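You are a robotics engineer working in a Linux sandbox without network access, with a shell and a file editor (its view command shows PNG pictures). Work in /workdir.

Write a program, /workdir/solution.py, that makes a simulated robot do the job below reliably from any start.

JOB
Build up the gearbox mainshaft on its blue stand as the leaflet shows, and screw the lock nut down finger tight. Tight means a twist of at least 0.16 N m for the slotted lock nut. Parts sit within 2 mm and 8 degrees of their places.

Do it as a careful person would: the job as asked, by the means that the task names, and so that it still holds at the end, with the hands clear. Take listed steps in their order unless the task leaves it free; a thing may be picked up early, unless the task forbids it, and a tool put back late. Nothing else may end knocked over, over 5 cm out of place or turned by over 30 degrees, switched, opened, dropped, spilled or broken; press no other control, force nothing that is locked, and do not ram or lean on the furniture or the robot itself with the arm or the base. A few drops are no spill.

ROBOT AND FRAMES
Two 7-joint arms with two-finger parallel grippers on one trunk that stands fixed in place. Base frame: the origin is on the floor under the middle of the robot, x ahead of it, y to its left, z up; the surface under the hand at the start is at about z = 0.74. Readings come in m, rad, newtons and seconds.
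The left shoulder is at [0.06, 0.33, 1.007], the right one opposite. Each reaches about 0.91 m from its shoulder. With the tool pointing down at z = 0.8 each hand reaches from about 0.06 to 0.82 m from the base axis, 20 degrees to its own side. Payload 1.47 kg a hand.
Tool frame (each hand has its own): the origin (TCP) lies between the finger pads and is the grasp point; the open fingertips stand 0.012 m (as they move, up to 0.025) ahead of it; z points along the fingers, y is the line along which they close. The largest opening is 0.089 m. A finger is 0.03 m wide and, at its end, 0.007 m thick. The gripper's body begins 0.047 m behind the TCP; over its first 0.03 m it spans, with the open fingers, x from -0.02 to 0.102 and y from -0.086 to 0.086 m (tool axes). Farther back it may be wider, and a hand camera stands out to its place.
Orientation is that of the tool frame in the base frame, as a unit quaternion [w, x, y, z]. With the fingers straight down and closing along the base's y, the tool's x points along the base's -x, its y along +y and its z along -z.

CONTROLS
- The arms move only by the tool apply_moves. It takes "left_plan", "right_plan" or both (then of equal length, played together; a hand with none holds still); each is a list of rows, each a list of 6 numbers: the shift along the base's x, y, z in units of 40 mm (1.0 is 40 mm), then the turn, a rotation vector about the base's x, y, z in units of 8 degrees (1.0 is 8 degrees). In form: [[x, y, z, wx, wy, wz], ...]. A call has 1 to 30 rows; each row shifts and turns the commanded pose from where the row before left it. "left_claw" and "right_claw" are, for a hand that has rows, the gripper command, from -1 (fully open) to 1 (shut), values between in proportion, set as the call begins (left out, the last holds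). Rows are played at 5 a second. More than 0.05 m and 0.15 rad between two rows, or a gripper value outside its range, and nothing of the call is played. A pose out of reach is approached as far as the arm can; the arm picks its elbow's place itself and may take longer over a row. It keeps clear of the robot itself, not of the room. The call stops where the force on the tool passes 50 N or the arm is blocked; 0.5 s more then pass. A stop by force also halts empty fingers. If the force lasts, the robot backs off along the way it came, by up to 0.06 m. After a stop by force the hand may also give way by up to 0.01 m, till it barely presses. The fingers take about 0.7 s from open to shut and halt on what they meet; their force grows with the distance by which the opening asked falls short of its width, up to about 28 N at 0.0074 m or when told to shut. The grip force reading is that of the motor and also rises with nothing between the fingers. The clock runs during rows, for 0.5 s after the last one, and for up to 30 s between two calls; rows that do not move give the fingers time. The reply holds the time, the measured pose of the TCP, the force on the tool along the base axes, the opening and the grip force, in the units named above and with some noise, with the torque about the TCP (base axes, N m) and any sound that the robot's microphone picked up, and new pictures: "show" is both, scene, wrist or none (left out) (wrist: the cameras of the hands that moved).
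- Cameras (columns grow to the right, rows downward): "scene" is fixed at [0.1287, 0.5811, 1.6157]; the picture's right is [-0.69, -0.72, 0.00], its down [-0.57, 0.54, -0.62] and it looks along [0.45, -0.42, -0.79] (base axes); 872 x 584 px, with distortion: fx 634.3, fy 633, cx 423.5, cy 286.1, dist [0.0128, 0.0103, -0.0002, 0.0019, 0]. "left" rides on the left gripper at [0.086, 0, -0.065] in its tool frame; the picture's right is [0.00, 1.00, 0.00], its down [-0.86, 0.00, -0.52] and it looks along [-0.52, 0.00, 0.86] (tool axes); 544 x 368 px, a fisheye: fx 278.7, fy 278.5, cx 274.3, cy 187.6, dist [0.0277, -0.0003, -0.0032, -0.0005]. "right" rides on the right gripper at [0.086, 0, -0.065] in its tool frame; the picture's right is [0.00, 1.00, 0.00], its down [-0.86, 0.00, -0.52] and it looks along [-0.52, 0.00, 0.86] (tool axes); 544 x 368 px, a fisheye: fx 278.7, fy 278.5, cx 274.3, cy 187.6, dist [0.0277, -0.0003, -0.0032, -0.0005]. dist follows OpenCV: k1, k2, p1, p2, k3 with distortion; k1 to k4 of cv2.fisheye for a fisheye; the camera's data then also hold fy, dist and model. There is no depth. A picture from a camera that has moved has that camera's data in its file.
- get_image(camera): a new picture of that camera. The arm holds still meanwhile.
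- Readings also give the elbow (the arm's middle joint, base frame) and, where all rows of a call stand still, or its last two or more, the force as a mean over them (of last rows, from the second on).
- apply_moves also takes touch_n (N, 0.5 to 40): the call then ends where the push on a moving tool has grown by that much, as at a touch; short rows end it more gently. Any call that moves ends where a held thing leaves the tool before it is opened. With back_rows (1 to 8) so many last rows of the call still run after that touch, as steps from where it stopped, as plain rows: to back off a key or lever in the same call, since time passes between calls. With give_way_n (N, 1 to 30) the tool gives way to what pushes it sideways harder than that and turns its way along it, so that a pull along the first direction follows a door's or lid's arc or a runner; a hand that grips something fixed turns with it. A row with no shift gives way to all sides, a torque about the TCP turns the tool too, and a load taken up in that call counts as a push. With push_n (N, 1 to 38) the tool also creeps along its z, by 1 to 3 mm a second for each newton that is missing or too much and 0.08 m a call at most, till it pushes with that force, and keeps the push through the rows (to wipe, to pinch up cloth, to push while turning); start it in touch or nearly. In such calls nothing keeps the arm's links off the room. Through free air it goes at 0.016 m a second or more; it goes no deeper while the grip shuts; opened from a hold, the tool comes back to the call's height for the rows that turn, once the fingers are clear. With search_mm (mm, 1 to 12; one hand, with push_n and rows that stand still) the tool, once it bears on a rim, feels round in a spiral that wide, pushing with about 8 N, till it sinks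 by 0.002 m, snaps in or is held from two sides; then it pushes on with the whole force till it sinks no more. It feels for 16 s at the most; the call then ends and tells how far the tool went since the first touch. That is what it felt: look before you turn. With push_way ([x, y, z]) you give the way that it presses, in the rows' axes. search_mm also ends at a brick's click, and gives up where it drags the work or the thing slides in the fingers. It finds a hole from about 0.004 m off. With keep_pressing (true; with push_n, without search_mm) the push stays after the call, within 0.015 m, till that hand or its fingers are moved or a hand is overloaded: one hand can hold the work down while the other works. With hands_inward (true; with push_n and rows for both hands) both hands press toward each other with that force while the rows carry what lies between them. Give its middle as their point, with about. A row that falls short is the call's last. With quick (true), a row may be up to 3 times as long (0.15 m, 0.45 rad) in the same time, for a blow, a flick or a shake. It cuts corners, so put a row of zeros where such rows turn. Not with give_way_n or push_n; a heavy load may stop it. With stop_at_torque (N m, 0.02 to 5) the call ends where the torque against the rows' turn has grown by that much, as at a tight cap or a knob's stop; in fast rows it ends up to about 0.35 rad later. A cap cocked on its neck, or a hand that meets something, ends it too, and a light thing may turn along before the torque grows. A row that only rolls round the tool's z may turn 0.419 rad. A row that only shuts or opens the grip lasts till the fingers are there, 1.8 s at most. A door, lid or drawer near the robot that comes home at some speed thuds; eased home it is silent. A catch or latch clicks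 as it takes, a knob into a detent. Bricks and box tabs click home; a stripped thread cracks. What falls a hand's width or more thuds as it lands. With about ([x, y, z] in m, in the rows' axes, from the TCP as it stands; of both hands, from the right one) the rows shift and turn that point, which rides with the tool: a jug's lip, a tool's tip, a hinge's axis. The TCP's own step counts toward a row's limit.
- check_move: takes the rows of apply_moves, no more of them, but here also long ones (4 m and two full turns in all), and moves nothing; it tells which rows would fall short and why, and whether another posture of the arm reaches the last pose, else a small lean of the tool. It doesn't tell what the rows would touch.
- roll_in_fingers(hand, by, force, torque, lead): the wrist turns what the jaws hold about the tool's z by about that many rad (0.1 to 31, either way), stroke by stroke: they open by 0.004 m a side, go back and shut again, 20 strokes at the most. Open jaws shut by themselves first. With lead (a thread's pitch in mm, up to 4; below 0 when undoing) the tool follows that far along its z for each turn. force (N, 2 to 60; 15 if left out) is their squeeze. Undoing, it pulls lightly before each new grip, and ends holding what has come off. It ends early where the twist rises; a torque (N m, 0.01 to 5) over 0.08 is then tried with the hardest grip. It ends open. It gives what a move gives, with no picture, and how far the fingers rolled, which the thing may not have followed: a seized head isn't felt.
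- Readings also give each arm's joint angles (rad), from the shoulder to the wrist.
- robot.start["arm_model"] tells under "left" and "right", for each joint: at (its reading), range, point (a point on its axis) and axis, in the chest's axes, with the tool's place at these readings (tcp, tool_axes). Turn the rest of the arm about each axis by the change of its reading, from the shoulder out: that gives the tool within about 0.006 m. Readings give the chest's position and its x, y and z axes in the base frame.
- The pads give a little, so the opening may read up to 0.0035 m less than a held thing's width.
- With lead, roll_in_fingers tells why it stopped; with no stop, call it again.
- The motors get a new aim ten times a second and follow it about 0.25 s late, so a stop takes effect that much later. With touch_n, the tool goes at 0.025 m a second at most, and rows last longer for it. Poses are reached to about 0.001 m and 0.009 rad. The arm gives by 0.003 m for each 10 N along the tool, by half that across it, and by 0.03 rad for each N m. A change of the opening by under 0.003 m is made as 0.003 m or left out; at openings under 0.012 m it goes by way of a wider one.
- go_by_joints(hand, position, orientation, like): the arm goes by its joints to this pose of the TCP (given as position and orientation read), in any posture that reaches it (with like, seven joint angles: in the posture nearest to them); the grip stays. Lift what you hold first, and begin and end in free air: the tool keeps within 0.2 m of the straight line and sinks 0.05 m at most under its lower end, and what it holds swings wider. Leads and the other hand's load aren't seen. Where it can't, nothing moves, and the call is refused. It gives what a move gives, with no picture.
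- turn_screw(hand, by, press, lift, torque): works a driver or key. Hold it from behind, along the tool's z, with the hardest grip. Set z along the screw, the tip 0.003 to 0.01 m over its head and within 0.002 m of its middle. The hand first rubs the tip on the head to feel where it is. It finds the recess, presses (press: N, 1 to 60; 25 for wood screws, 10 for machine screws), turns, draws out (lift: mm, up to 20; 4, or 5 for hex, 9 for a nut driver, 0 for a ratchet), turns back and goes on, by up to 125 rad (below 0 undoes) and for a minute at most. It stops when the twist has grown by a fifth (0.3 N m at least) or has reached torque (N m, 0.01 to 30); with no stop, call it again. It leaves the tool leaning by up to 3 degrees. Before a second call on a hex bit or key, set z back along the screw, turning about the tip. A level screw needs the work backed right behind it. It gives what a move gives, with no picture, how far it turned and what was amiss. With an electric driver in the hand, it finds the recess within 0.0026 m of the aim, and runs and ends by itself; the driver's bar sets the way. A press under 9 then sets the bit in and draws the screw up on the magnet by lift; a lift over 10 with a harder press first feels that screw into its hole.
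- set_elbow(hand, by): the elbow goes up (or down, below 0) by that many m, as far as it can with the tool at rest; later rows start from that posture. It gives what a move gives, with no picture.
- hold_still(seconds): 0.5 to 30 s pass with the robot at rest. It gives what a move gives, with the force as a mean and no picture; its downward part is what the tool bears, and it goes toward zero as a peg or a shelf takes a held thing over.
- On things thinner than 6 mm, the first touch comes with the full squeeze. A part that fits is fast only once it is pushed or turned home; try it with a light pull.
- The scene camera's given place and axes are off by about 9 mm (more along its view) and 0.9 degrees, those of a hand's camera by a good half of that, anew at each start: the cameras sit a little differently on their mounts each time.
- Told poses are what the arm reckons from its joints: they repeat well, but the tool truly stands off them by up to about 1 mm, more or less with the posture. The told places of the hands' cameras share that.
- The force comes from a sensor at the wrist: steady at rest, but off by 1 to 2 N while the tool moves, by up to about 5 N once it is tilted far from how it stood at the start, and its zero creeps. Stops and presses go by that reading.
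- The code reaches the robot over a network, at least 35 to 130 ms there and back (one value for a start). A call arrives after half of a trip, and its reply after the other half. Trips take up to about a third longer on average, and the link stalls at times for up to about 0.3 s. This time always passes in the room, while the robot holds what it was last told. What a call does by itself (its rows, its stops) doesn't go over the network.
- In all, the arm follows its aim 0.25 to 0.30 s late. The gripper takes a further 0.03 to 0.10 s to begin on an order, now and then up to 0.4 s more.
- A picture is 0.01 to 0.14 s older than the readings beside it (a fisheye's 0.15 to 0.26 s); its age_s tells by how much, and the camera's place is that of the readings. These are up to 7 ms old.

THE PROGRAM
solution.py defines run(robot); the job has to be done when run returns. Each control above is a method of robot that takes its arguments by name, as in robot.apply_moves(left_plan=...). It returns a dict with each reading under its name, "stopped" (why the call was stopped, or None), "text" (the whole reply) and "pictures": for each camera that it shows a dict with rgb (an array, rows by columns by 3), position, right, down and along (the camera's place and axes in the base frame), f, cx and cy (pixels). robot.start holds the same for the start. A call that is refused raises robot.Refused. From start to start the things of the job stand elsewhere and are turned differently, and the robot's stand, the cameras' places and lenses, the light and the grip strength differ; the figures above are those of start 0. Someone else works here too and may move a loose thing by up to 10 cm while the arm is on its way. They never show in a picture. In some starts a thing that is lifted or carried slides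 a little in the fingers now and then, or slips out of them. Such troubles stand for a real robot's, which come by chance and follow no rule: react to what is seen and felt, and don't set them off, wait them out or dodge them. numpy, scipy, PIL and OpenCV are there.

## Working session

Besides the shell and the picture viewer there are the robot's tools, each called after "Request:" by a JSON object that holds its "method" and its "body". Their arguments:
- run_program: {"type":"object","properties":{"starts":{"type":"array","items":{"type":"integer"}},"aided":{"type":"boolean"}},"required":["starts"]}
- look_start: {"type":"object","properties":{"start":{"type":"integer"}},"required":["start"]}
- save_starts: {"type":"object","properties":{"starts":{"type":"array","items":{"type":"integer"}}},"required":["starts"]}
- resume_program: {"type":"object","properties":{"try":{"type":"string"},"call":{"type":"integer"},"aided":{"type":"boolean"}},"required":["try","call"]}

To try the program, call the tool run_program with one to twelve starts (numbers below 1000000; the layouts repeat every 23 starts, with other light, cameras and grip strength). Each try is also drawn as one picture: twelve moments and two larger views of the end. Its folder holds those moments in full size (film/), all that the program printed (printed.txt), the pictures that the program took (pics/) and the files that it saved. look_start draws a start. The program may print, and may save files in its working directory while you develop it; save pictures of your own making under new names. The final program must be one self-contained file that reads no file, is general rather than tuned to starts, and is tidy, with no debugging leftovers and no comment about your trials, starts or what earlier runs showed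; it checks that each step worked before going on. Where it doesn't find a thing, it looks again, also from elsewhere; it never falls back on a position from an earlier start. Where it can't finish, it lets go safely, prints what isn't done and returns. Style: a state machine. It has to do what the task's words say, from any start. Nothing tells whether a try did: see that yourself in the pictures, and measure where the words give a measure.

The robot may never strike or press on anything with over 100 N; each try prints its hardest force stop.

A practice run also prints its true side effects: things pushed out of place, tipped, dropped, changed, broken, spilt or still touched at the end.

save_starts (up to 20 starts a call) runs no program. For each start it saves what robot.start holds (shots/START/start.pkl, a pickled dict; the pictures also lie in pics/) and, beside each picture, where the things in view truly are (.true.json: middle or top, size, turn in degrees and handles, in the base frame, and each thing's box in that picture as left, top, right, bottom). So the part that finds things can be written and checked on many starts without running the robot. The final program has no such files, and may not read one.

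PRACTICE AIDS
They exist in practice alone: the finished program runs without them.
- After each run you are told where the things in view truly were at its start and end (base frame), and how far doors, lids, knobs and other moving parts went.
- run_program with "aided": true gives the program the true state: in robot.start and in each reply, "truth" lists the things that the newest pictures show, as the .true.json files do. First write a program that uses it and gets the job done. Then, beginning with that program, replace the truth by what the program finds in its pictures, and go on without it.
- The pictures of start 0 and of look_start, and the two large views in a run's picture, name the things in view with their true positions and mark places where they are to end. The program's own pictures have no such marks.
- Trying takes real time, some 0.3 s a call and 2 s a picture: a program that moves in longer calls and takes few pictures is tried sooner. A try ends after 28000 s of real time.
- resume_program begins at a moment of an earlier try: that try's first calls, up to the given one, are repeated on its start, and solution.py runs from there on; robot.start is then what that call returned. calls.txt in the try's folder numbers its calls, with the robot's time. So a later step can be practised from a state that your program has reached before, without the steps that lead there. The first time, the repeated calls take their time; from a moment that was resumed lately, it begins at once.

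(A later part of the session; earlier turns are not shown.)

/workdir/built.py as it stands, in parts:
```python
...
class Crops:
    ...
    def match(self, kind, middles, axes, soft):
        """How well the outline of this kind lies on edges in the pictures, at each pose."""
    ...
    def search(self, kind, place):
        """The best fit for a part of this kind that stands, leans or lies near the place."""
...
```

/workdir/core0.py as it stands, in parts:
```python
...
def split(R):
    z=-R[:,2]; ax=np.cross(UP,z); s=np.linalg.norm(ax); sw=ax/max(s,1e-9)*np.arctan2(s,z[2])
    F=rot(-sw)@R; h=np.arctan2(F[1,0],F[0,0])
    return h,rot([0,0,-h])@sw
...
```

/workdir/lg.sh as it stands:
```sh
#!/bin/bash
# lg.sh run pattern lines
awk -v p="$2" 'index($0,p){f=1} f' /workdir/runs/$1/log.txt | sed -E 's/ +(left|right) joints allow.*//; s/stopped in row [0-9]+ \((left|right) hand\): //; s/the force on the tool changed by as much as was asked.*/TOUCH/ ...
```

```bash
cd /workdir && grep -n "50 N\|passed\|blocked" runs/024_start64/log.txt | cut -c1-300 | head; ./lg.sh 024_start64 '== thread step 7' 40 230
```

```text
1075:  #856 t=1194.7 r apply_ {'right_claw': 1.0, 'd': [0.0, 0.0, 0.0, 0.0, 0.0, 0.0], 'n': 1} -> p=[ 0.6409 -0.3655  0.7807] w=0.0000 F=[0.5 1.8 5.7] T=[-0.14 -0.03 -0.03] stopped in row 1 (right hand): the force on the tool passed its limit at 50 N (the readings are from after the stop); the comma
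1078:  #857 t=1196.2 r apply_ {'right_claw': 0.7297297297297297, 'd': [0.0, 0.0, 0.0, 0.0, 0.0, 0.0], 'n': 1} -> p=[ 0.6406 -0.3654  0.7807] w=0.0120 F=[ 0.   0.7 -0.5] T=[-0.13 -0.01 -0.03]  stops so far=1, the hardest at 50 N
1079:  #858 t=1197.6 r apply_ {'d': [0.0, 0.0, 47.5, 0.0, 0.0, 0.0], 'n': 4} -> p=[ 0.6386 -0.3673  0.8259] w=0.0120 F=[ 0.1  0.9 -0.6] T=[-0.17  0.   -0.04]  stops so far=1, the hardest at 50 N
1080:  #859 t=1198.4 r apply_ {'d': [2.0, 1.9, 2.3, 0.0, 0.0, 0.1], 'n': 1} -> p=[ 0.6406 -0.3646  0.8279] w=0.0120 F=[ 0.1  0.6 -0.3] T=[-0.11 -0.01 -0.02]  stops so far=1, the hardest at 50 N
1082:  #860 t=1200.9 r go_by_ {} -> p=[ 0.4639 -0.5094  1.0348] w=0.0120 F=[ 0.1  0.9 -0.7] T=[-0.16  0.   -0.01]  stops so far=1, the hardest at 50 N
1083:  #861 t=1203.4 r go_by_ {} -> p=[ 0.2503 -0.48    1.1201] w=0.0120 F=[ 0.4  0.4 -0.3] T=[-0.07  0.05 -0.03]  stops so far=1, the hardest at 50 N
1084:  #862 t=1204.2 l apply_ {'left_claw': -1.0, 'd': [0.0, 0.0, 0.0, 0.0, 0.0, 0.0], 'n': 1} -> p=[0.3605 0.4    1.1001] w=0.0887 F=[-0.1  0.7  0.1] T=[-0.1  -0.02  0.02]  stops so far=1, the hardest at 50 N
1085:  #863 t=1208.0 l go_by_ {} -> p=[0.6023 0.222  0.9885] w=0.0887 F=[ 0.2  0.  -0.7] T=[0.04 0.05 0.04]  stops so far=1, the hardest at 50 N
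1086:  #864 t=1209.0 l hold_s {'seconds': 0.5} -> p=[0.602  0.2219 0.9889] w=0.0887 F=[-0.1  0.3 -0.3] T=[-0.01  0.    0.02]  stops so far=1, the hardest at 50 N
1088:  #866 t=1210.9 l go_by_ {} -> p=[0.4925 0.4147 0.9895] w=0.0887 F=[0.1 0.3 0. ] T=[-0.02  0.02  0.04]  stops so far=1, the hardest at 50 N
== thread step 7 small needle bearing attempts 0 t=560 cpu=36 real=727
  #390 t=561.5 l go_by_ {} -> p=[0.7341 0.2137 0.9054] w=0.0275 F=[-0.8  0.2  0.1] T=[ 0.03 -0.05  0.06] 
  #391 t=563.3 l go_by_ {} -> p=[0.6935 0.2211 0.976 ] w=0.0275 F=[-0.5  0.1  0.3] T=[ 0.05 -0.06  0.06] 
  #392 t=564.4 l go_by_ {} -> p=[0.641  0.2352 1.0419] w=0.0275 F=[-0.3 -0.3  0.4] T=[ 0.1  -0.04  0.03] 
  #393 t=566.1 l go_by_ {} -> p=[0.6407 0.2364 0.9821] w=0.0275 F=[-0.3  0.1  0. ] T=[ 0.02 -0.05  0.04] 
  #394 t=567.3 [0.0, 0.0, -23.0], 'n': 3} -> p=[0.6406 0.2358 0.9597] w=0.0275 F=[-0.7  0.3  0.4] T=[ 0.05 -0.08  0.09] 
   before  [-0.0088  0.      0.0184] [ 0.7663  0.     -0.6425]
  #395 t=568.4 l hold_s {'seconds': 0.5} -> p=[0.6405 0.2359 0.9597] w=0.0275 F=[-0.7  0.2  0.2] T=[ 0.05 -0.08  0.09] 
  #396 image left (pic 47)
   in hand small needle bearing at [0.6381 0.2279 0.9411] tilt 0.1 score 0.21 | err [-0.9  0.9  0.1] true tilt 0 yaw -125.0 held [-0.0089  0.001   0.0183] [ 0.7665 -0.0001 -0.6423]
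  #397 t=569.3 [1.2, -0.6, -0.0, -0.1, -0.0, -0.0], 'n': 1} -> p=[0.6421 0.2346 0.9592] w=0.0275 F=[-0.3 -0.1  0.2] T=[ 0.06 -0.05  0.04] 
  #398 t=570.1 [-0.3, 0.5, 0.3, -0.1, -0.0, -0.0], 'n': 1} -> p=[0.6418 0.2362 0.9593] w=0.0275 F=[-0.4  0.2 -0.1] T=[ 0.   -0.05  0.05] 
  #399 t=571.0 [-0.1, -0.6, 0.3, -0.1, -0.0, -0.0], 'n': 1} -> p=[0.6419 0.2351 0.9602] w=0.0275 F=[-0.4  0.2  0.2] T=[ 0.05 -0.06  0.06] 
  #400 t=574.5 {'touch_n': 5, 'd': [0.0, 0.0, -99.8], 'n': 20} -> p=[0.6417 0.2358 0.8971] w=0.0275 F=[-0.4  0.2  0.6] T=[ 0.08 -0.04  0.04] TOUCH
  #401 t=576.7 {'touch_n': 5, 'd': [0.2, -0.7, -36.7, 0.2, -0.0, 0.0], 'n': 8} -> p=[0.6417 0.2358 0.8604] w=0.0275 F=[-1.7  2.9  1.3] T=[ 0.08 -0.03  0.04] 
   foot over seat 0.9 True
  #402 t=577.7 {'left_claw': 0.020270270270270396, 'd': [0.0, 0.0, 0.0], 'n': 1} -> p=[0.6419 0.2342 0.8614] w=0.0435 F=[-0.2  0.1  3.1] T=[-0.02 -0.08  0.08] 
== check step 7 small needle bearing attempts 0 t=578 cpu=36 real=752
  #403 t=579.1 [0.0, 0.0, 43.4], 'n': 3} -> p=[0.6416 0.2348 0.904 ] w=0.0435 F=[-0.6  0.   0.3] T=[ 0.02 -0.08  0.07] 
  #404 t=580.5 [0.5, 8.1, -2.2, -13.6, 2.2, -0.0], 'n': 4} -> p=[0.6421 0.2418 0.9022] w=0.0435 F=[-0.6 -0.2  0.4] T=[ 0.06 -0.05  0.08] 
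  #405 t=581.3 [-0.0, 0.7, -0.3, 0.0, 0.2, 0.0], 'n': 1} -> p=[0.6426 0.2429 0.9005] w=0.0435 F=[-0.8 -0.1  0.5] T=[ 0.07 -0.07  0.12] 
  #406 t=582.3 [-0.4, -0.0, 0.9, 0.0, 0.1, 0.0], 'n': 1} -> p=[0.6416 0.2436 0.9027] w=0.0435 F=[-0.3  0.   0.1] T=[ 0.02 -0.04  0.04] 
  #407 t=583.1 [0.3, -0.5, -0.6, 0.0, 0.1, 0.0], 'n': 1} -> p=[0.6419 0.2421 0.9013] w=0.0435 F=[-0.7 -0.1  0.2] T=[ 0.04 -0.06  0.09] 
  #408 t=584.1 {'left_claw': 0.45945945945945943, 'd': [0.0, 0.0, 0.0], 'n': 1} -> p=[0.642  0.2421 0.9013] w=0.0245 F=[-0.5 -0.4  0.3] T=[ 0.07 -0.05  0.06] 
  #409 t=586.7 {'touch_n': 8, 'd': [0.1, 0.7, -28.9, -0.3, -0.2, 0.0], 'n': 6} -> p=[0.6426 0.2434 0.8768] w=0.0248 F=[-1.3  0.5  3.2] T=[ 0.11 -0.04  0.07] TOUCH
  #410 t=588.2 {'touch_n': 8, 'd': [-0.5, -0.6, -4.4, 0.6, 0.3, -0.0], 'n': 1} -> p=[0.6427 0.2428 0.8744] w=0.0267 F=[-0.4  0.2  1.8] T=[ 0.04 -0.04  0.1 ] the held thing left the tool; the commanded pose is now the measured one 
!! check: it is not on the shaft
== recover step 7 small needle bearing attempts 1 t=588 cpu=36 real=766
  #411 t=589.2 {'left_claw': 0.1283783783783785, 'd': [0.0, 0.0, 0.0], 'n': 1} -> p=[0.6427 0.2427 0.8742] w=0.0387 F=[-0.8 -0.1  0.4] T=[ 0.06 -0.07  0.1 ] 
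  #412 t=590.7 [0.0, 0.0, 101.4], 'n': 4} -> p=[0.642  0.2426 0.9765] w=0.0387 F=[-0.7 -0.4  0. ] T=[ 0.02 -0.05  0.08] 
== survey step 7 small needle bearing attempts 1 t=591 cpu=36 real=768
  #413 t=591.5 r go_by_ {} -> p=[ 0.2505 -0.4802  1.1202] w=0.0887 F=[ 0.2  0.2 -0.5] T=[-0.03  0.01 -0.01] 
  #414 t=592.7 {'left_claw': -1.0, 'd': [0.0, 0.0, 0.0], 'n': 1} -> p=[0.6422 0.2427 0.9761] w=0.0887 F=[-0.5 -0.2  0.3] T=[ 0.06 -0.05  0.06] 
  #415 t=593.8 l go_by_ {} -> p=[0.6419 0.2426 1.0367] w=0.0887 F=[-1.  -0.2  0.5] T=[ 0.06 -0.09  0.12] 
  #416 t=599.6 l go_by_ {} -> p=[0.5669 0.2697 0.9902] w=0.0887 F=[ 0.1 -0.2 -0.7] T=[0.07 0.04 0.02] 
  #417 t=600.4 l go_by_ {} -> p=[0.567  0.2697 0.9902] w=0.0887 F=[ 0.  -0.2 -0.7] T=[0.06 0.02 0.02] 
  #418 t=601.5 l hold_s {'seconds': 0.5} -> p=[0.567  0.2697 0.9902] w=0.0887 F=[ 0.  -0.1 -0.8] T=[0.06 0.02 0.01] 
  #419 image left (pic 48)
  #420 t=603.4 l go_by_ {} -> p=[0.4583 0.4619 0.9898] w=0.0887 F=[ 0.2  0.  -0.6] T=[0.05 0.03 0.03] 
  #421 t=604.4 l hold_s {'seconds': 0.5} -> p=[0.4584 0.4619 0.9898] w=0.0887 F=[ 0.1  0.2 -0.7] T=[0.02 0.02 0.02] 
```

```bash
cd /workdir && ./lg.sh 024_start62 '== locate step 1' 75 250
```

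```text
== locate step 1 large needle bearing attempts 0 t=155 cpu=25 real=218
  #100 t=156.6 {'left_claw': -1.0, 'd': [0.0, 0.0, 0.0], 'n': 1} -> p=[0.6423 0.1932 0.9757] w=0.0888 F=[ 0.   0.  -0.2] T=[-0.05  0.03  0.05] 
  #101 t=157.8 l go_by_ {} -> p=[0.6422 0.1938 1.0054] w=0.0888 F=[ 0.3  0.2 -0.1] T=[-0.04  0.06  0.  ] 
  #102 t=159.8 l go_by_ {} -> p=[ 0.7162 -0.0876  0.8426] w=0.0888 F=[ 0.4  0.3 -0.3] T=[-0.04  0.03 -0.04] 
  #103 t=160.8 l go_by_ {} -> p=[ 0.7336 -0.0985  0.8131] w=0.0888 F=[ 0.1  0.  -0.3] T=[-0.01  0.01  0.01] 
  #104 t=161.9 l hold_s {'seconds': 0.5} -> p=[ 0.7335 -0.0984  0.8131] w=0.0888 F=[ 0.3  0.1 -0.1] T=[-0.02  0.03 -0.02] 
  #105 image left (pic 20)
   measure large needle bearing at [ 0.8397 -0.119   0.753 ] tilt 0.0 score 0.37 | err [-0.3 -0.   0. ] true tilt 0 yaw -108.0
== pick step 1 large needle bearing attempts 0 t=162 cpu=25 real=223
   grasp left None
   grasp right lean 50 open 0.048 cost 0.50 p [ 0.8323 -0.1158  0.7702] y [-0.4  -0.92  0.  ]
  #106 t=164.2 l go_by_ {} -> p=[ 0.7335 -0.0996  0.8439] w=0.0888 F=[0.1 0.  0.1] T=[ 0.    0.04 -0.01] 
  #107 t=166.0 l go_by_ {} -> p=[0.6455 0.1887 1.0502] w=0.0888 F=[ 0.2 -0.2 -0.2] T=[ 0.01  0.03 -0.02] 
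  #108 t=168.5 l go_by_ {} -> p=[0.3599 0.3998 1.1001] w=0.0888 F=[ 0.  -0.1 -0.1] T=[ 0.02 -0.01 -0.01] 
  #109 t=169.4 l go_by_ {} -> p=[0.3599 0.3998 1.1001] w=0.0888 F=[-0.2  0.1 -0.2] T=[ 0.   -0.03 -0.01] 
  #110 t=170.6 r apply_ {'right_claw': -0.08108108108108114, 'd': [0.0, 0.0, 0.0], 'n': 1} -> p=[ 0.2504 -0.4796  1.1203] w=0.0489 F=[ 0.3 -0.4 -0.2] T=[0.06 0.05 0.  ] 
  #111 t=172.5 r go_by_ {} -> p=[ 0.5236 -0.4997  1.1052] w=0.0489 F=[0.  0.1 0.1] T=[-0.03  0.01  0.  ] 
  #112 t=174.8 r go_by_ {} -> p=[ 0.7317 -0.145   0.9751] w=0.0489 F=[ 0.5  0.6 -1.1] T=[-0.1  -0.05 -0.12] 
  #113 t=177.1 r go_by_ {} -> p=[ 0.832  -0.115   0.8253] w=0.0489 F=[ 0.1  0.1 -0.9] T=[-0.05 -0.08 -0.05] 
  #114 t=178.3 r apply_ [0.3, -0.8, -25.1, 0.0, -0.1, -0.1], 'n': 2} -> p=[ 0.8329 -0.1167  0.8008] w=0.0489 F=[ 0.7  0.  -1.3] T=[-0.06 -0.05 -0.06] 
  #115 t=179.1 r apply_ [-0.4, 0.6, -0.4, -0.1, 0.1, -0.0], 'n': 1} -> p=[ 0.832  -0.1155  0.8004] w=0.0489 F=[ 0.4 -0.2 -1.2] T=[-0.03 -0.09 -0.02] 
  #116 t=181.1 r apply_ {'touch_n': 5, 'd': [0.3, -0.3, -30.2, 0.2, -0.0, 0.1], 'n': 7} -> p=[ 0.8318 -0.1157  0.77  ] w=0.0489 F=[ 0.4  0.6 -1.1] T=[-0.11 -0.07 -0.12] 
  #117 t=182.2 r apply_ {'right_claw': 1.0, 'd': [0.0, 0.0, 0.0], 'n': 1} -> p=[ 0.8318 -0.1159  0.7701] w=0.0315 F=[ 0.5  0.6 -1.1] T=[-0.1  -0.06 -0.11] 
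  #118 t=184.2 r apply_ [0.0, 0.0, 55.0], 'n': 7} -> p=[ 0.8316 -0.116   0.8246] w=0.0315 F=[ 0.5  0.1 -1.8] T=[-0.07 -0.08 -0.05] 
== set_aside step 1 large needle bearing attempts 0 t=184 cpu=26 real=240
  #119 t=185.5 r go_by_ {} -> p=[ 0.8111 -0.1221  0.8544] w=0.0315 F=[ 0.8  0.4 -2.1] T=[-0.12 -0.1  -0.11] 
  #120 t=186.5 r go_by_ {} -> p=[ 0.7342 -0.0135  0.8436] w=0.0315 F=[ 0.4 -0.2 -2.4] T=[-0.05 -0.18 -0.03] 
  #121 t=187.6 r go_by_ {} -> p=[0.6411 0.0709 0.8328] w=0.0315 F=[ 0.7  0.3 -1.3] T=[-0.07  0.02 -0.09] 
  #122 t=188.6 r go_by_ {} -> p=[0.5384 0.1317 0.8256] w=0.0315 F=[ 1.2 -0.1 -0.5] T=[ 0.01  0.12 -0.05] 
  #123 t=189.7 r go_by_ {} -> p=[0.433  0.1672 0.819 ] w=0.0315 F=[ 0.4 -0.1 -1.2] T=[ 0.01 -0.05 -0.01] 
  #124 t=190.7 r go_by_ {} -> p=[0.3312 0.1779 0.8151] w=0.0315 F=[ 0.2  0.3 -1.7] T=[ 0.   -0.11 -0.07] 
  #125 t=191.5 r go_by_ {} -> p=[0.3315 0.1782 0.8152] w=0.0315 F=[ 0.8  0.1 -1.9] T=[ 0.02 -0.1  -0.04] 
  #126 t=192.6 r apply_ [0.0, 0.0, -25.1, 0.0, 0.1, 0.3], 'n': 2} -> p=[0.3317 0.178  0.7901] w=0.0315 F=[ 0.1 -0.2 -1.4] T=[ 0.04 -0.1  -0.01] 
  #127 t=194.8 r apply_ {'touch_n': 4, 'd': [-0.2, 0.2, -24.0, -0.1, -0.1, -0.4], 'n': 7} -> p=[0.3315 0.179  0.77  ] w=0.0315 F=[ 0.6  0.3 -0.9] T=[ 0.02 -0.05 -0.05] TOUCH
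  #128 t=196.0 r apply_ {'touch_n': 4, 'd': [0.0, -0.8, -3.9, -0.0, -0.1, 0.1], 'n': 1} -> p=[0.3313 0.1787 0.77  ] w=0.0315 F=[ 0.5 -0.1 -0.2] T=[ 0.01 -0.02 -0.05] TOUCH
  #129 t=197.0 r apply_ {'right_claw': -0.06981981981981988, 'd': [0.0, 0.0, 0.0], 'n': 1} -> p=[0.3313 0.1787 0.7699] w=0.0477 F=[ 0.6  0.1 -0.9] T=[ 0.01 -0.02 -0.05] 
  #130 t=198.0 r apply_ [0.0, 0.0, 55.0], 'n': 2} -> p=[0.3315 0.1777 0.8173] w=0.0477 F=[ 0.4  0.3 -1.2] T=[-0.01 -0.09 -0.08]  right hand out of reach, approached as far as the arm can=row 2 (row 2: the arm would meet the other arm; short by 0.008 
  #131 t=198.9 r go_by_ {} -> p=[0.3313 0.1781 0.8182] w=0.0477 F=[ 0.1  0.3 -1.5] T=[ 0.   -0.15 -0.07] 
!! set_aside: a move went out of reach
== recover step 1 large needle bearing attempts 1 t=199 cpu=26 real=256
  #132 t=199.9 r apply_ {'right_claw': -0.3445945945945945, 'd': [0.0, 0.0, 0.0], 'n': 1} -> p=[0.3313 0.1781 0.8182] w=0.0597 F=[ 0.1  0.2 -1.3] T=[ 0.   -0.13 -0.06] 
  #133 t=200.7 r apply_ [0.0, 0.0, 8.0], 'n': 1} -> p=[0.3313 0.1781 0.8182] w=0.0597 F=[ 0.1  0.3 -1.5] T=[ 0.   -0.14 -0.07]  right hand out of reach, approached as far as the arm can=row 1 (row 1: the arm would meet the other arm; short by 0.008 m
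  #134 go_by_joints REFUSED it found no way there; nothing moved
!! recover: go_by_joints was refused: it found no way there; nothing moved
== recover step 1 large needle bearing attempts 2 t=201 cpu=26 real=258
  #135 t=201.8 r apply_ {'right_claw': -0.6148648648648647, 'd': [0.0, 0.0, 0.0], 'n': 1} -> p=[0.3313 0.1781 0.8182] w=0.0717 F=[ 0.1  0.3 -1.4] T=[ 0.   -0.13 -0.06] 
  #136 t=202.7 r apply_ [0.0, 0.0, 6.7], 'n': 1} -> p=[0.3313 0.1781 0.8182] w=0.0717 F=[ 0.2  0.2 -1.4] T=[ 0.   -0.13 -0.06]  right hand out of reach, approached as far as the arm can=row 1 (row 1: the arm would meet the other arm; short by 0.007 m
  #137 go_by_joints REFUSED it found no way there; nothing moved
!! recover: go_by_joints was refused: it found no way there; nothing moved
== recover step 1 large needle bearing attempts 3 t=203 cpu=26 real=259
  #138 t=203.8 r apply_ {'right_claw': -0.8851351351351349, 'd': [0.0, 0.0, 0.0], 'n': 1} -> p=[0.3313 0.1781 0.8182] w=0.0837 F=[ 0.2  0.2 -1.4] T=[ 0.01 -0.12 -0.06] 
  #139 t=204.6 r apply_ [0.0, 0.0, 4.8], 'n': 1} -> p=[0.3313 0.1781 0.8182] w=0.0837 F=[ 0.2  0.2 -1.3] T=[ 0.   -0.12 -0.06]  right hand out of reach, approached as far as the arm can=row 1 (row 1: the arm would meet the other arm; short by 0.005 m
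  #140 go_by_joints REFUSED it found no way there; nothing moved
!! recover: go_by_joints was refused: it found no way there; nothing moved
== recover step 1 large needle bearing attempts 4 t=205 cpu=27 real=261
  #141 t=205.7 r apply_ {'right_claw': -1.0, 'd': [0.0, 0.0, 0.0], 'n': 1} -> p=[0.3313 0.1781 0.8181] w=0.0888 F=[ 0.   0.2 -1.3] T=[ 0.   -0.14 -0.06] 
  #142 t=206.6 r apply_ [0.0, 0.0, 2.3], 'n': 1} -> p=[0.3313 0.1781 0.8182] w=0.0888 F=[ 0.   0.2 -1.3] T=[ 0.01 -0.14 -0.06] 
== survey step 1 large needle bearing attempts 4 t=207 cpu=27 real=262
  #143 t=209.3 r go_by_ {} -> p=[ 0.5016 -0.3124  1.0268] w=0.0888 F=[ 1.   0.  -0.4] T=[-0.05  0.11 -0.08] 
  #144 t=211.2 r go_by_ {} -> p=[ 0.2501 -0.4785  1.1199] w=0.0888 F=[ 0.1 -0.3  0. ] T=[0.04 0.02 0.  ] 
  #145 t=212.8 {'left_claw': -1.0, 'd': [0.0, 0.0, 0.0], 'n': 1} -> p=[0.3601 0.3998 1.0998] w=0.0888 F=[ 0.2 -0.4 -0.3] T=[0.06 0.03 0.01] 
  #146 t=216.6 l go_by_ {} -> p=[0.5673 0.2698 0.9899] w=0.0888 F=[-0.1 -0.1 -0.3] T=[ 0.03  0.   -0.01] 
  #147 t=217.7 l hold_s {'seconds': 0.5} -> p=[0.567  0.27   0.9898] w=0.0888 F=[-0.1 -0.1 -0.4] T=[ 0.04 -0.01  0.  ] 
  #148 image left (pic 21)
  #149 t=219.7 l go_by_ {} -> p=[0.4575 0.4617 0.9891] w=0.0888 F=[ 0.2 -0.5 -0.5] T=[0.12 0.02 0.01] 
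  #150 t=220.7 l hold_s {'seconds': 0.5} -> p=[0.4579 0.4615 0.9891] w=0.0888 F=[ 0.  -0.5 -0.5] T=[ 0.12 -0.01 -0.01] 
  #151 image left (pic 22)
  #152 t=222.5 l go_by_ {} -> p=[0.6376 0.4614 0.9889] w=0.0888 F=[ 0.2 -0.2 -0.3] T=[0.06 0.03 0.01] 
  #153 t=223.6 l hold_s {'seconds': 0.5} -> p=[0.6379 0.4612 0.9899] w=0.0888 F=[ 0.1 -0.2 -0.3] T=[0.05 0.02 0.01] 
  #154 image left (pic 23)
  #155 t=225.2 l go_by_ {} -> p=[0.6263 0.251  0.9738] w=0.0888 F=[ 0.2  0.1 -0.4] T=[ 0.05 -0.02 -0.01] 
  #156 t=226.3 l hold_s {'seconds': 0.5} -> p=[0.6265 0.251  0.9735] w=0.0888 F=[ 0.1  0.2 -0.7] T=[ 0.08 -0.06 -0.03] 
  #157 image left (pic 24)
  #158 t=229.1 l go_by_ {} -> p=[0.6842 0.3205 1.0006] w=0.0888 F=[ 0.   0.3 -0.1] T=[-0.01  0.03 -0.02] 
  #159 t=230.2 l hold_s {'seconds': 0.5} -> p=[0.6842 0.3204 1.001 ] w=0.0888 F=[ 0.1  0.  -0.1] T=[0.03 0.01 0.  ] 
```

View /workdir/runs/024_start46/film.png

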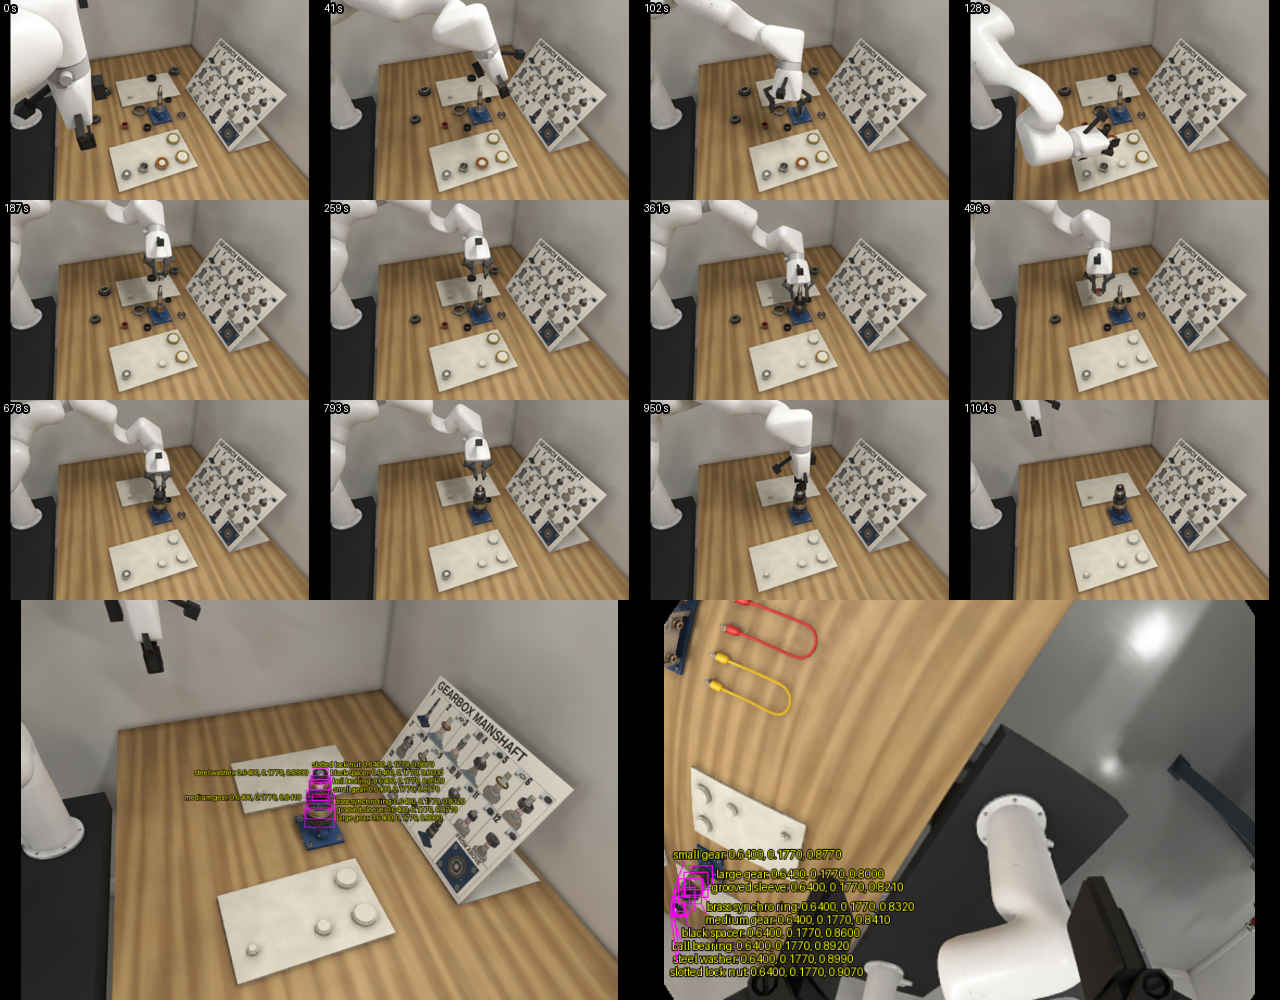

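```bash
cd /workdir && for r in 64 56 62 67 51 53; do echo "--- $r"; grep -n "^!!\|   measure" runs/024_start$r/log.txt | grep -B2 -A1 '!!' | grep -v "^--" | cut -c1-190 | head -24; done
```

```text
--- 64
475:   measure small needle bearing at [0.7652 0.2033 0.752 ] tilt 0.0 score 0.44 | err [-0.8  0.3  0. ] true tilt 0 yaw -100.0
482:   measure small needle bearing at [0.7652 0.2034 0.752 ] tilt 0.0 score 0.41 | err [-0.8  0.4  0. ] true tilt 0 yaw -100.0
516:!! check: it is not on the shaft
576:!! measure: it is not where it was seen
577:!! locate: it is not where it was seen
635:!! measure: it is not where it was seen
636:!! locate: it is not where it was seen
695:!! measure: it is not where it was seen
696:!! locate: it is not where it was seen
755:!! measure: it is not where it was seen
756:!! locate: it is not where it was seen
815:!! measure: it is not where it was seen
816:!! locate: it is not where it was seen
879:!! measure: it is not where it was seen
880:!! locate: it is not where it was seen
938:!! measure: it is not where it was seen
939:!! locate: it is not where it was seen
998:   measure small needle bearing at [ 0.6299 -0.425   0.7566] tilt 115.7 score 0.07 | err [ -10.1 -652.   -84.4] true tilt 0 yaw -123.0
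1002:!! pick: neither hand can reach it
1064:   measure small needle bearing at [ 0.6365 -0.3817  0.754 ] tilt 90.0 score 0.02 | err [  -3.5 -608.7  -87. ] true tilt 0 yaw -123.0
1076:!! pick: the fingers did not close on it
1136:!! measure: it is not where it was seen
1137:!! locate: it is not where it was seen
--- 56
296:   measure splined hub at [0.6098 0.2861 0.756 ] tilt 0.0 score 0.45 | err [-0.2  1.1  0. ] true tilt 0 yaw -176.0
303:   measure splined hub at [0.6098 0.2863 0.756 ] tilt 0.0 score 0.42 | err [-0.2  1.3  0. ] true tilt 0 yaw -176.0
347:!! measure: it is not where it was seen
348:!! locate: it is not where it was seen
413:   measure grooved sleeve at [0.6163 0.385  0.7585] tilt 0.0 score 0.22 | err [-0.7  1.   0.5] true tilt 0 yaw -34.0
--- 62
97:   measure bronze thrust washer at [ 0.6565 -0.0883  0.7595] tilt 0.0 score 0.51 | err [-0.5  0.7  0.5] true tilt 0 yaw -72.0
135:   measure large needle bearing at [ 0.8397 -0.119   0.753 ] tilt 0.0 score 0.37 | err [-0.3 -0.   0. ] true tilt 0 yaw -108.0
166:!! set_aside: a move went out of reach
171:!! recover: go_by_joints was refused: it found no way there; nothing moved
176:!! recover: go_by_joints was refused: it found no way there; nothing moved
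181:!! recover: go_by_joints was refused: it found no way there; nothing moved
251:   measure large needle bearing at [0.3405 0.1794 0.753 ] tilt 0.0 score 0.43 | err [0.5 0.4 0. ] true tilt 0 yaw -84.0
460:   measure grooved sleeve at [0.7596 0.147  0.7505] tilt 0.0 score 0.35 | err [-0.4  0.   0.5] true tilt 0 yaw -79.0
468:   measure grooved sleeve at [0.7597 0.1472 0.7505] tilt 0.0 score 0.29 | err [-0.3  0.2  0.5] true tilt 0 yaw -79.0
478:!! pick: the fingers did not close on it
543:   measure grooved sleeve at [0.7714 0.2198 0.7505] tilt 0.0 score 0.35 | err [ 0.4 -0.2  0.5] true tilt 0 yaw -79.0
--- 67
301:   measure splined hub at [0.5218 0.3817 0.756 ] tilt 0.0 score 0.45 | err [ 0.8 -1.3  0. ] true tilt 0 yaw 18.0
308:   measure splined hub at [0.5219 0.382  0.756 ] tilt 0.0 score 0.45 | err [ 0.9 -1.   0. ] true tilt 0 yaw 18.0
316:!! pick: the splined hub slipped out of the fingers
379:   measure splined hub at [0.5176 0.4009 0.7538] tilt 15.6 score 0.48 | err [ 0.6 -1.1 -0.2] true tilt 14 yaw 6.0
386:   measure splined hub at [0.5172 0.4011 0.7539] tilt 16.4 score 0.23 | err [-46.8 -52.9   5.9] true tilt 0 yaw 7.0
387:!! pick: it has moved
454:   measure splined hub at [0.5646 0.4536 0.748 ] tilt 0.0 score 0.51 | err [ 0.6 -0.4  0. ] true tilt 0 yaw 7.0
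698:   measure medium gear at [0.5377 0.1217 0.752 ] tilt 0.0 score 0.50 | err [-0.3 -1.3  0. ] true tilt 0 yaw 124.0
705:   measure medium gear at [0.5378 0.1218 0.752 ] tilt 0.0 score 0.50 | err [-0.2 -1.2  0. ] true tilt 0 yaw 124.0
713:!! pick: the medium gear slipped out of the fingers
776:   measure medium gear at [0.5459 0.1139 0.752 ] tilt 0.0 score 0.51 | err [-0.1 -1.1  0. ] true tilt 0 yaw 123.0
783:   measure medium gear at [0.5455 0.1137 0.752 ] tilt 0.0 score 0.49 | err [-0.5 -1.3  0. ] true tilt 0 yaw 123.0
793:!! thread: the medium gear slipped out of the fingers
854:   measure medium gear at [0.5218 0.1053 0.752 ] tilt 0.0 score 0.51 | err [ 0.8 -0.7  0. ] true tilt 0 yaw 125.0
--- 51
334:   measure grooved sleeve at [0.7471 0.158  0.7556] tilt 9.4 score 0.35 | err [ 1.1 -0.   0.6] true tilt 10 yaw 45.0
341:   measure grooved sleeve at [0.7472 0.1576 0.755 ] tilt 8.5 score 0.29 | err [ 1.2 -0.4  0. ] true tilt 10 yaw 45.0
350:!! pick: the grooved sleeve slipped out of the fingers
415:   measure grooved sleeve at [0.7426 0.1526 0.7554] tilt 8.4 score 0.34 | err [ 0.6 -0.4  0.4] true tilt 9 yaw 47.0
--- 53
85:   measure bronze thrust washer at [ 0.6752 -0.0853  0.7595] tilt 0.0 score 0.57 | err [-0.8  0.7  0.5] true tilt 0 yaw -88.0
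92:   measure bronze thrust washer at [ 0.6752 -0.0852  0.7595] tilt 0.0 score 0.54 | err [-0.8  0.8  0.5] true tilt 0 yaw -88.0
115:!! work_down: the bronze thrust washer slipped out of the fingers
116:!! thread: the bronze thrust washer slipped out of the fingers
175:   measure large needle bearing at [ 0.6297 -0.1524  0.7563] tilt 17.3 score 0.41 | err [-0.3  1.6 -0.7] true tilt 17 yaw 173.0
```

```bash
cd /workdir && cat > t30.py <<'E'
import re,glob,collections,numpy as np
out=collections.defaultdict(list)
for f in sorted(glob.glob('runs/02[34]_start*/log.txt')):
    st=None;cur=[];prev=None
    for l in list(open(f))+['== end']:
        if l.startswith('=='):
            if st and st[0]=='check' and cur: out[st[1]].append(cur)
            m=re.match(r'== (\w+) step (\d+)',l); st=m and (m[1],int(m[2])); cur=[]
        m=re.search(r'p=\[(.*?)\] w=(\S+) F=\[(.*?)\]',l)
        if m:
            z=float(m[1].split()[2]); F=float(m[3].split()[2]); w=float(m[2])
            if "'touch_n': 8" in l:
                if not cur: F0,w0=prev
                cur.append((z,F-F0,w-w0))
            prev=(F,w)
for k in sorted(out):
    a=out[k]
    print(k,'n',len(a),'reps',[len(c) for c in a].count(2),'F1',np.round(np.percentile([c[0][1] for c in a],[0,50,100]),1),'dz',np.round(1e3*np.percentile([c[-1][0]-c[0][0] for c in a],[0,50,100]),1),'dw',np.round(1e3*np.percentile([c[-1][2] for c in a],[0,50,100]),1))
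E
python3 t30.py
```

```text
0 n 17 reps 9 F1 [0.2 1.1 7.5] dz [-0.4  0.   0.1] dw [0.  0.  0.7]
1 n 16 reps 8 F1 [0.7 6.  7.1] dz [-0.5 -0.1  0. ] dw [0.  0.3 1.3]
2 n 16 reps 8 F1 [0.4 0.8 6.5] dz [-0.2  0.   0.1] dw [0.  0.  0.4]
3 n 15 reps 7 F1 [0.6 1.3 6.9] dz [-0.4  0.   0.5] dw [-0.8  0.   0.5]
4 n 15 reps 8 F1 [0.1 0.6 0.9] dz [-0.1  0.   0.1] dw [-0.3  0.   0. ]
5 n 15 reps 8 F1 [0.7 1.4 7. ] dz [-0.3 -0.1  0. ] dw [0.  0.3 0.9]
6 n 14 reps 6 F1 [0.6 1.4 6.6] dz [-0.4  0.   0.1] dw [-0.4  0.   0.4]
7 n 15 reps 8 F1 [0.9 2.8 7.3] dz [-2.4 -0.1  0. ] dw [-3.2  0.3  2.2]
8 n 13 reps 7 F1 [0.2 0.7 6.7] dz [-0.1  0.   0.1] dw [-0.4  0.   0.8]
9 n 13 reps 7 F1 [0.3 1.1 7.5] dz [-0.3  0.   0.1] dw [0.  0.  0.4]
10 n 13 reps 7 F1 [0.6 1.  7.5] dz [-0.2  0.   0.1] dw [-0.4  0.   0.4]
11 n 13 reps 7 F1 [0.6 0.7 6.8] dz [-0.1  0.   0.1] dw [-0.8  0.   0.4]
12 n 48 reps 7 F1 [0.6 1.2 6.8] dz [-0.4  0.   0.3] dw [-0.4  0.   0.4]
13 n 34 reps 15 F1 [0.4 0.9 1.2] dz [-0.1  0.   0.2] dw [-0.5  0.   0.7]
```

```bash
cd /workdir && ./lg.sh 024_start46 '== tighten' 70 420 | grep -v "go_by\|'n': 1}" | cut -c1-400; for r in 51 56 62 67 49 53; do echo $r; grep "roll_i" runs/024_start$r/log.txt | sed -E 's/.*->//' | cut -c1-260; done
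```

```text
== tighten step 13 slotted lock nut attempts 1 t=879 cpu=41 real=1085
  #669 t=886.4 [0.1, -0.4, -37.7, 0.1, -0.2, -0.0], 'n': 3} -> p=[0.6393 0.1776 0.9391] w=0.0439 F=[-0.1 -0.2  0.3] T=[ 0.03 -0.01  0.  ] 
  #670 t=950.3 l roll_i {'by': 31, 'force': 15, 'torque': 0.25, 'lead': 1.5} -> p=[0.6397 0.1774 0.9368] w=0.0472 F=[ 0.1  0.1 -0.2] T=[-0.02  0.01  0.  ]  fingers rolled=17.104 strokes=6
  #672 t=1013.1 l roll_i {'by': 31, 'force': 15, 'torque': 0.25, 'lead': 1.5} -> p=[0.6388 0.1779 0.935 ] w=0.0472 F=[0.  0.1 0.1] T=[-0.02  0.01 -0.01]  fingers rolled=15.708 strokes=6
  #674 t=1052.5 l roll_i {'by': 31, 'force': 15, 'torque': 0.25, 'lead': 1.5} -> p=[0.6401 0.1764 0.9385] w=0.0131 F=[ 0.4 -0.3  0.6] T=[-0.01 -0.02  0.05] the grip shut on nothing fingers rolled=4.468 strokes=3
  #676 t=1054.8 [0.0, 0.0, 36.4], 'n': 2} -> p=[0.6393 0.1761 0.9741] w=0.0481 F=[ 0.1  0.  -0.1] T=[0.   0.02 0.  ] 
== check step 13 slotted lock nut attempts 1 t=1055 cpu=42 real=1243
  #684 t=1065.5 {'touch_n': 8, 'd': [0.1, 0.1, -33.8, -0.3, -0.3, -0.4], 'n': 7} -> p=[0.6425 0.1938 0.9369] w=0.0203 F=[-0.1 -0.4  3.7] T=[ 0.44 -0.03 -0.04] TOUCH
  #685 t=1066.5 {'touch_n': 8, 'd': [-0.8, -0.6, -5.0, 0.4, 0.1, 0.2], 'n': 2} -> p=[0.6422 0.1937 0.9369] w=0.0200 F=[ 1.5  0.4 10.5] T=[ 0.35  0.02 -0.02] 
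== tighten step 13 slotted lock nut attempts 2 t=1066 cpu=42 real=1251
  #686 t=1067.5 [0.0, 0.0, 39.1], 'n': 2} -> p=[0.6408 0.1934 0.9707] w=0.0200 F=[ 0.2 -0.8  2.7] T=[ 0.42 -0.03 -0.05] 
  #692 t=1074.8 [-0.5, -0.0, -47.0, 0.1, -0.1, -0.0], 'n': 4} -> p=[0.6383 0.1781 0.9292] w=0.0439 F=[-0.1 -0.2  0.3] T=[ 0.01 -0.02  0.  ] 
  #694 t=1087.7 l roll_i {'by': 31, 'force': 15, 'torque': 0.25, 'lead': 1.5} -> p=[0.6395 0.1775 0.9306] w=0.0472 F=[-0.1  0.  -0.1] T=[-0.02  0.    0.  ] the twist at the wrist rose to the torque asked for fingers rolled=0.017 strokes=2
  #696 t=1089.5 [0.0, 0.0, 44.2], 'n': 2} -> p=[0.6393 0.1776 0.9746] w=0.0472 F=[-0.2 -0.3 -0.4] T=[ 0.03 -0.01  0.  ] 
== check step 13 slotted lock nut attempts 2 t=1090 cpu=42 real=1268
  #703 t=1098.8 {'touch_n': 8, 'd': [0.1, -0.0, -34.5, -0.1, 0.1, -0.1], 'n': 7} -> p=[0.642  0.1936 0.9374] w=0.0203 F=[ 0.2 -0.7  4. ] T=[ 0.46 -0.02 -0.06] TOUCH
  #704 t=1100.3 {'touch_n': 8, 'd': [-0.3, -0.4, -5.5], 'n': 2} -> p=[0.642  0.1936 0.9374] w=0.0203 F=[ 0.1 -0.8  3.8] T=[ 0.44 -0.03 -0.04] TOUCH
  #705 t=1101.3 [0.0, 0.0, 38.5], 'n': 2} -> p=[0.6417 0.1933 0.9753] w=0.0203 F=[-0.1 -1.   2.8] T=[ 0.43 -0.05 -0.02] 
== finish step 14 slotted lock nut attempts 0 t=1101 cpu=42 real=1275
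END t=1104 cpu=42 real=1276
51
 p=[0.6402 0.0771 0.9357] w=0.0480 F=[-0.5 -0.5  0.2] T=[ 0.07 -0.08 -0.01]  fingers rolled=17.279 strokes=7
 p=[0.64   0.0769 0.9325] w=0.0480 F=[-0.3 -0.4  0.6] T=[ 0.04 -0.03 -0.01]  fingers rolled=15.708 strokes=6
 p=[0.6406 0.0771 0.9314] w=0.0484 F=[-0.3 -0.2  0.3] T=[ 0.02 -0.03  0.  ] the twist at the wrist rose to the torque asked for fingers rolled=4.485 strokes=4
56
 p=[0.6394 0.1776 0.935 ] w=0.0473 F=[ 0.4 -0.7  0.3] T=[0.1  0.05 0.01]  fingers rolled=17.104 strokes=6
 p=[0.64   0.1775 0.9319] w=0.0473 F=[ 0.1 -0.7  0.4] T=[0.1  0.01 0.  ]  fingers rolled=15.708 strokes=6
 p=[0.6398 0.1774 0.9307] w=0.0473 F=[ 0.1 -1.3  0.4] T=[0.18 0.01 0.02] the twist at the wrist rose to the torque asked for fingers rolled=4.503 strokes=4
62
 p=[0.6397 0.1772 0.9361] w=0.0477 F=[1.2 0.3 0.8] T=[-0.02  0.2   0.  ]  fingers rolled=17.104 strokes=6
 p=[0.6404 0.1773 0.9332] w=0.0471 F=[0.9 0.1 1.1] T=[ 0.01  0.16 -0.01]  fingers rolled=15.708 strokes=6
 p=[0.6399 0.1774 0.9332] w=0.0471 F=[1.2 0.4 1.2] T=[-0.03  0.21 -0.01] the twist at the wrist rose to the torque asked for fingers rolled=4.485 strokes=4
67
 p=[0.64   0.0767 0.936 ] w=0.0472 F=[-0.4  0.1 -0.2] T=[-0.02 -0.07  0.  ]  fingers rolled=17.279 strokes=7
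 p=[0.64   0.0764 0.9331] w=0.0472 F=[-0.7 -0.2  0. ] T=[ 0.03 -0.11  0.  ]  fingers rolled=15.708 strokes=6
 p=[0.6397 0.0768 0.9319] w=0.0472 F=[ 0.  -0.1  0.1] T=[0.01 0.   0.  ] the twist at the wrist rose to the torque asked for fingers rolled=4.503 strokes=4
49
 p=[0.6403 0.1771 0.9354] w=0.0481 F=[0.2 0.2 0.5] T=[-0.05  0.03  0.01]  fingers rolled=17.104 strokes=6
 p=[0.6406 0.1771 0.9329] w=0.0481 F=[0.5 0.2 0.5] T=[-0.04  0.09  0.01]  fingers rolled=15.708 strokes=6
 p=[0.6402 0.1775 0.9326] w=0.0481 F=[0.5 0.3 0.4] T=[-0.06  0.09  0.  ] the twist at the wrist rose to the torque asked for fingers rolled=4.695 strokes=4
53
 p=[0.6409 0.1778 0.9362] w=0.0476 F=[-0.1 -0.1  0.7] T=[ 0.02 -0.03  0.02]  fingers rolled=17.104 strokes=6
 p=[0.6405 0.1776 0.9325] w=0.0472 F=[-0.1 -0.1  0.8] T=[ 0.03 -0.03  0.03]  fingers rolled=15.708 strokes=6
 p=[0.6403 0.1779 0.9316] w=0.0472 F=[-0.1  0.   0.8] T=[ 0.   -0.02  0.04] the twist at the wrist rose to the torque asked for fingers rolled=4.485 strokes=4
```

```bash
cd /workdir && ./lg.sh 024_start56 '== locate step 5' 14 200; grep "found grooved" runs/024_start56/log.txt; grep "found small needle" runs/024_start64/log.txt; ls runs/024_start46 runs/024_start46/film | head -30
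```

```text
== locate step 5 grooved sleeve attempts 0 t=386 cpu=30 real=491
  #267 t=387.0 {'left_claw': -1.0, 'd': [0.0, 0.0, 0.0], 'n': 1} -> p=[0.6423 0.1936 0.9763] w=0.0884 F=[0.7 0.4 0.7] T=[ 0.07  0.04 -0.1 ] 
  #268 t=389.1 l go_by_ {} -> p=[0.6595 0.4894 0.8166] w=0.0888 F=[0.6 0.4 0.8] T=[ 0.02  0.07 -0.06] 
  #269 t=390.1 l hold_s {'seconds': 0.5} -> p=[0.6596 0.4896 0.8167] w=0.0884 F=[0.5 0.4 0.9] T=[ 0.04  0.07 -0.06] 
  #270 image left (pic 37)
  #271 t=392.5 l go_by_ {} -> p=[0.5417 0.4732 0.8224] w=0.0884 F=[ 0.5 -0.2  0. ] T=[ 0.02  0.06 -0.04] 
  #272 t=393.6 l hold_s {'seconds': 0.5} -> p=[0.5418 0.4731 0.8224] w=0.0884 F=[ 0.5 -0.2  0. ] T=[ 0.03  0.06 -0.03] 
  #273 image left (pic 38)
!! measure: it is not where it was seen
!! locate: it is not where it was seen
== recover step 5 grooved sleeve attempts 1 t=394 cpu=30 real=498
  #274 t=394.5 {'left_claw': -1.0, 'd': [0.0, 0.0, 0.0], 'n': 1} -> p=[0.5418 0.4731 0.8224] w=0.0884 F=[ 0.5  0.  -0.2] T=[-0.01  0.07 -0.04] 
== survey step 5 grooved sleeve attempts 1 t=394 cpu=30 real=498
  #275 t=395.4 {'left_claw': -1.0, 'd': [0.0, 0.0, 0.0], 'n': 1} -> p=[0.5418 0.473  0.8224] w=0.0884 F=[ 0.5 -0.2  0.1] T=[ 0.03  0.05 -0.04] 
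   found grooved sleeve [0.6161 0.3851 0.7564] 1 0.19
   found grooved sleeve [0.6161 0.3848 0.7572] 3 -0.09
   found small needle bearing [0.7658 0.2031 0.7514] 1 0.39
   found small needle bearing [ 0.5622 -0.4113  0.7657] 132 -0.49
   found small needle bearing [ 0.637  -0.3719  0.7558] 115 -0.57
   found small needle bearing [ 0.5907 -0.4186  0.7609] 127 -0.45
   found small needle bearing [ 0.6372 -0.4257  0.7557] 99 -0.54
   found small needle bearing [ 0.6103 -0.428   0.7576] 48 -0.18
   found small needle bearing [ 0.5194 -0.3846  0.7557] 29 -0.61
   found small needle bearing [ 0.5034 -0.4215  0.7571] 124 -0.69
   found small needle bearing [ 0.6111 -0.4288  0.7568] 46 -0.34
   found small needle bearing [ 0.6368 -0.374   0.7551] 102 -0.76
   found small needle bearing [ 0.489  -0.4224  0.7582] 127 -0.76
runs/024_start46:
calls.txt
film
film.png
log.txt
pics
printed.txt
solution.py

runs/024_start46/film:
00_0s.png
01_41s.png
02_102s.png
03_128s.png
04_187s.png
05_259s.png
06_361s.png
07_496s.png
08_678s.png
09_793s.png
10_950s.png
11_1104s.png
```

```bash
cd /workdir && cat > t31.py <<'E'
import re,glob,collections,numpy as np
good=collections.defaultdict(list);bad=[];errs=[]
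for f in sorted(glob.glob('runs/02[2-9]_start*/log.txt')):
    for l in open(f):
        m=re.match(r'   measure (.*) at \[(.*?)\] tilt (\S+) score (\S+) \| err \[(.*?)\] true tilt (\d+)',l)
        if m:
            e=np.array(m[5].split(),float)
            if np.linalg.norm(e)<6: good[m[1]].append(float(m[4])); errs.append((np.linalg.norm(e[:2]),abs(e[2]),abs(float(m[3])-float(m[6]))))
            else: bad.append((f[5:16],m[1],float(m[4]),e.round()))
for k,v in good.items(): print(k,len(v),np.sort(v)[:4],np.median(v))
for b in bad: print(b)
print(np.percentile(errs,[50,90,99,100],axis=0).round(1))
E
python3 t31.py; grep -ho "sound[a-z ]*=[^=]*" runs/02[34]*/log.txt | sort | uniq -c | sort -rn | head
```

```text
ball bearing 33 [0.33 0.33 0.38 0.38] 0.45
steel washer 32 [0.16 0.16 0.18 0.18] 0.245
bronze thrust washer 32 [0.44 0.47 0.47 0.48] 0.545
large needle bearing 35 [0.13 0.13 0.14 0.14] 0.44
large gear 32 [0.24 0.24 0.26 0.27] 0.33
brass synchro ring 64 [0.29 0.33 0.34 0.39] 0.51
splined hub 35 [0.39 0.41 0.42 0.42] 0.49
grooved sleeve 38 [0.17 0.22 0.29 0.29] 0.365
small needle bearing 36 [0.28 0.32 0.35 0.36] 0.41
medium gear 32 [0.26 0.27 0.29 0.29] 0.5
black spacer 27 [0.36 0.38 0.4  0.4 ] 0.44
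small gear 26 [0.32 0.35 0.37 0.38] 0.49
slotted lock nut 20 [0.33 0.35 0.36 0.36] 0.405
('024_start64', 'small needle bearing', 0.07, array([ -10., -652.,  -84.]))
('024_start64', 'small needle bearing', 0.02, array([  -4., -609.,  -87.]))
('024_start67', 'splined hub', 0.23, array([-47., -53.,   6.]))
[[ 1.   0.   0. ]
 [ 1.6  0.5  0.2]
 [ 2.1  1.4  2.5]
 [ 2.7  2.3 26.9]]
```

```bash
cd /workdir && grep -h -i "sound\|thud\|crack\|click" runs/02[34]*/calls.txt | head -5 | cut -c1-200; head -3 runs/024_start67/calls.txt | cut -c1-200; for f in runs/02[0-4]*/log.txt; do awk -v f=$f '/_claw.: 1.0/{match($0,/t=[0-9.]+/);g=substr($0,RSTART+2,RLENGTH-2)} /^  #/{last=$0} /^!!.*slipped/ && !(seen==last){seen=last; match(last,/t=[0-9.]+/);t=substr(last,RSTART+2,RLENGTH-2); match(last,/p=\[[^]]*\]/); print substr(f,6,11), t-g, substr(last,RSTART,RLENGTH), $0}' $f; done | cut -c1-170
```

```text
1 3.9 s go_by_joints
2 4.7 s apply_moves
3 8.2 s go_by_joints
021_start0/ 1.6 p=[0.7306 0.1363 0.8064] !! pick: the ball bearing slipped out of the fingers
023_start24 1.5 p=[0.5894 0.2876 0.8203] !! pick: the medium gear slipped out of the fingers
023_start25 5.3 p=[0.7571 0.1479 0.9089] !! thread: the brass synchro ring slipped out of the fingers
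023_start26 30.4 p=[0.6399 0.2035 0.9473] !! work_down: the slotted lock nut slipped out of the fingers
023_start28 1.6 p=[0.7428 0.1606 0.8177] !! pick: the grooved sleeve slipped out of the fingers
024_start51 2 p=[0.7475 0.1603 0.8291] !! pick: the grooved sleeve slipped out of the fingers
024_start53 12.1 p=[0.6415 0.1878 0.9211] !! work_down: the bronze thrust washer slipped out of the fingers
024_start67 1.9 p=[0.5266 0.3868 0.8333] !! pick: the splined hub slipped out of the fingers
024_start67 1.8 p=[0.54   0.1265 0.8238] !! pick: the medium gear slipped out of the fingers
024_start67 3.3 p=[0.5214 0.1306 0.8816] !! thread: the medium gear slipped out of the fingers
```

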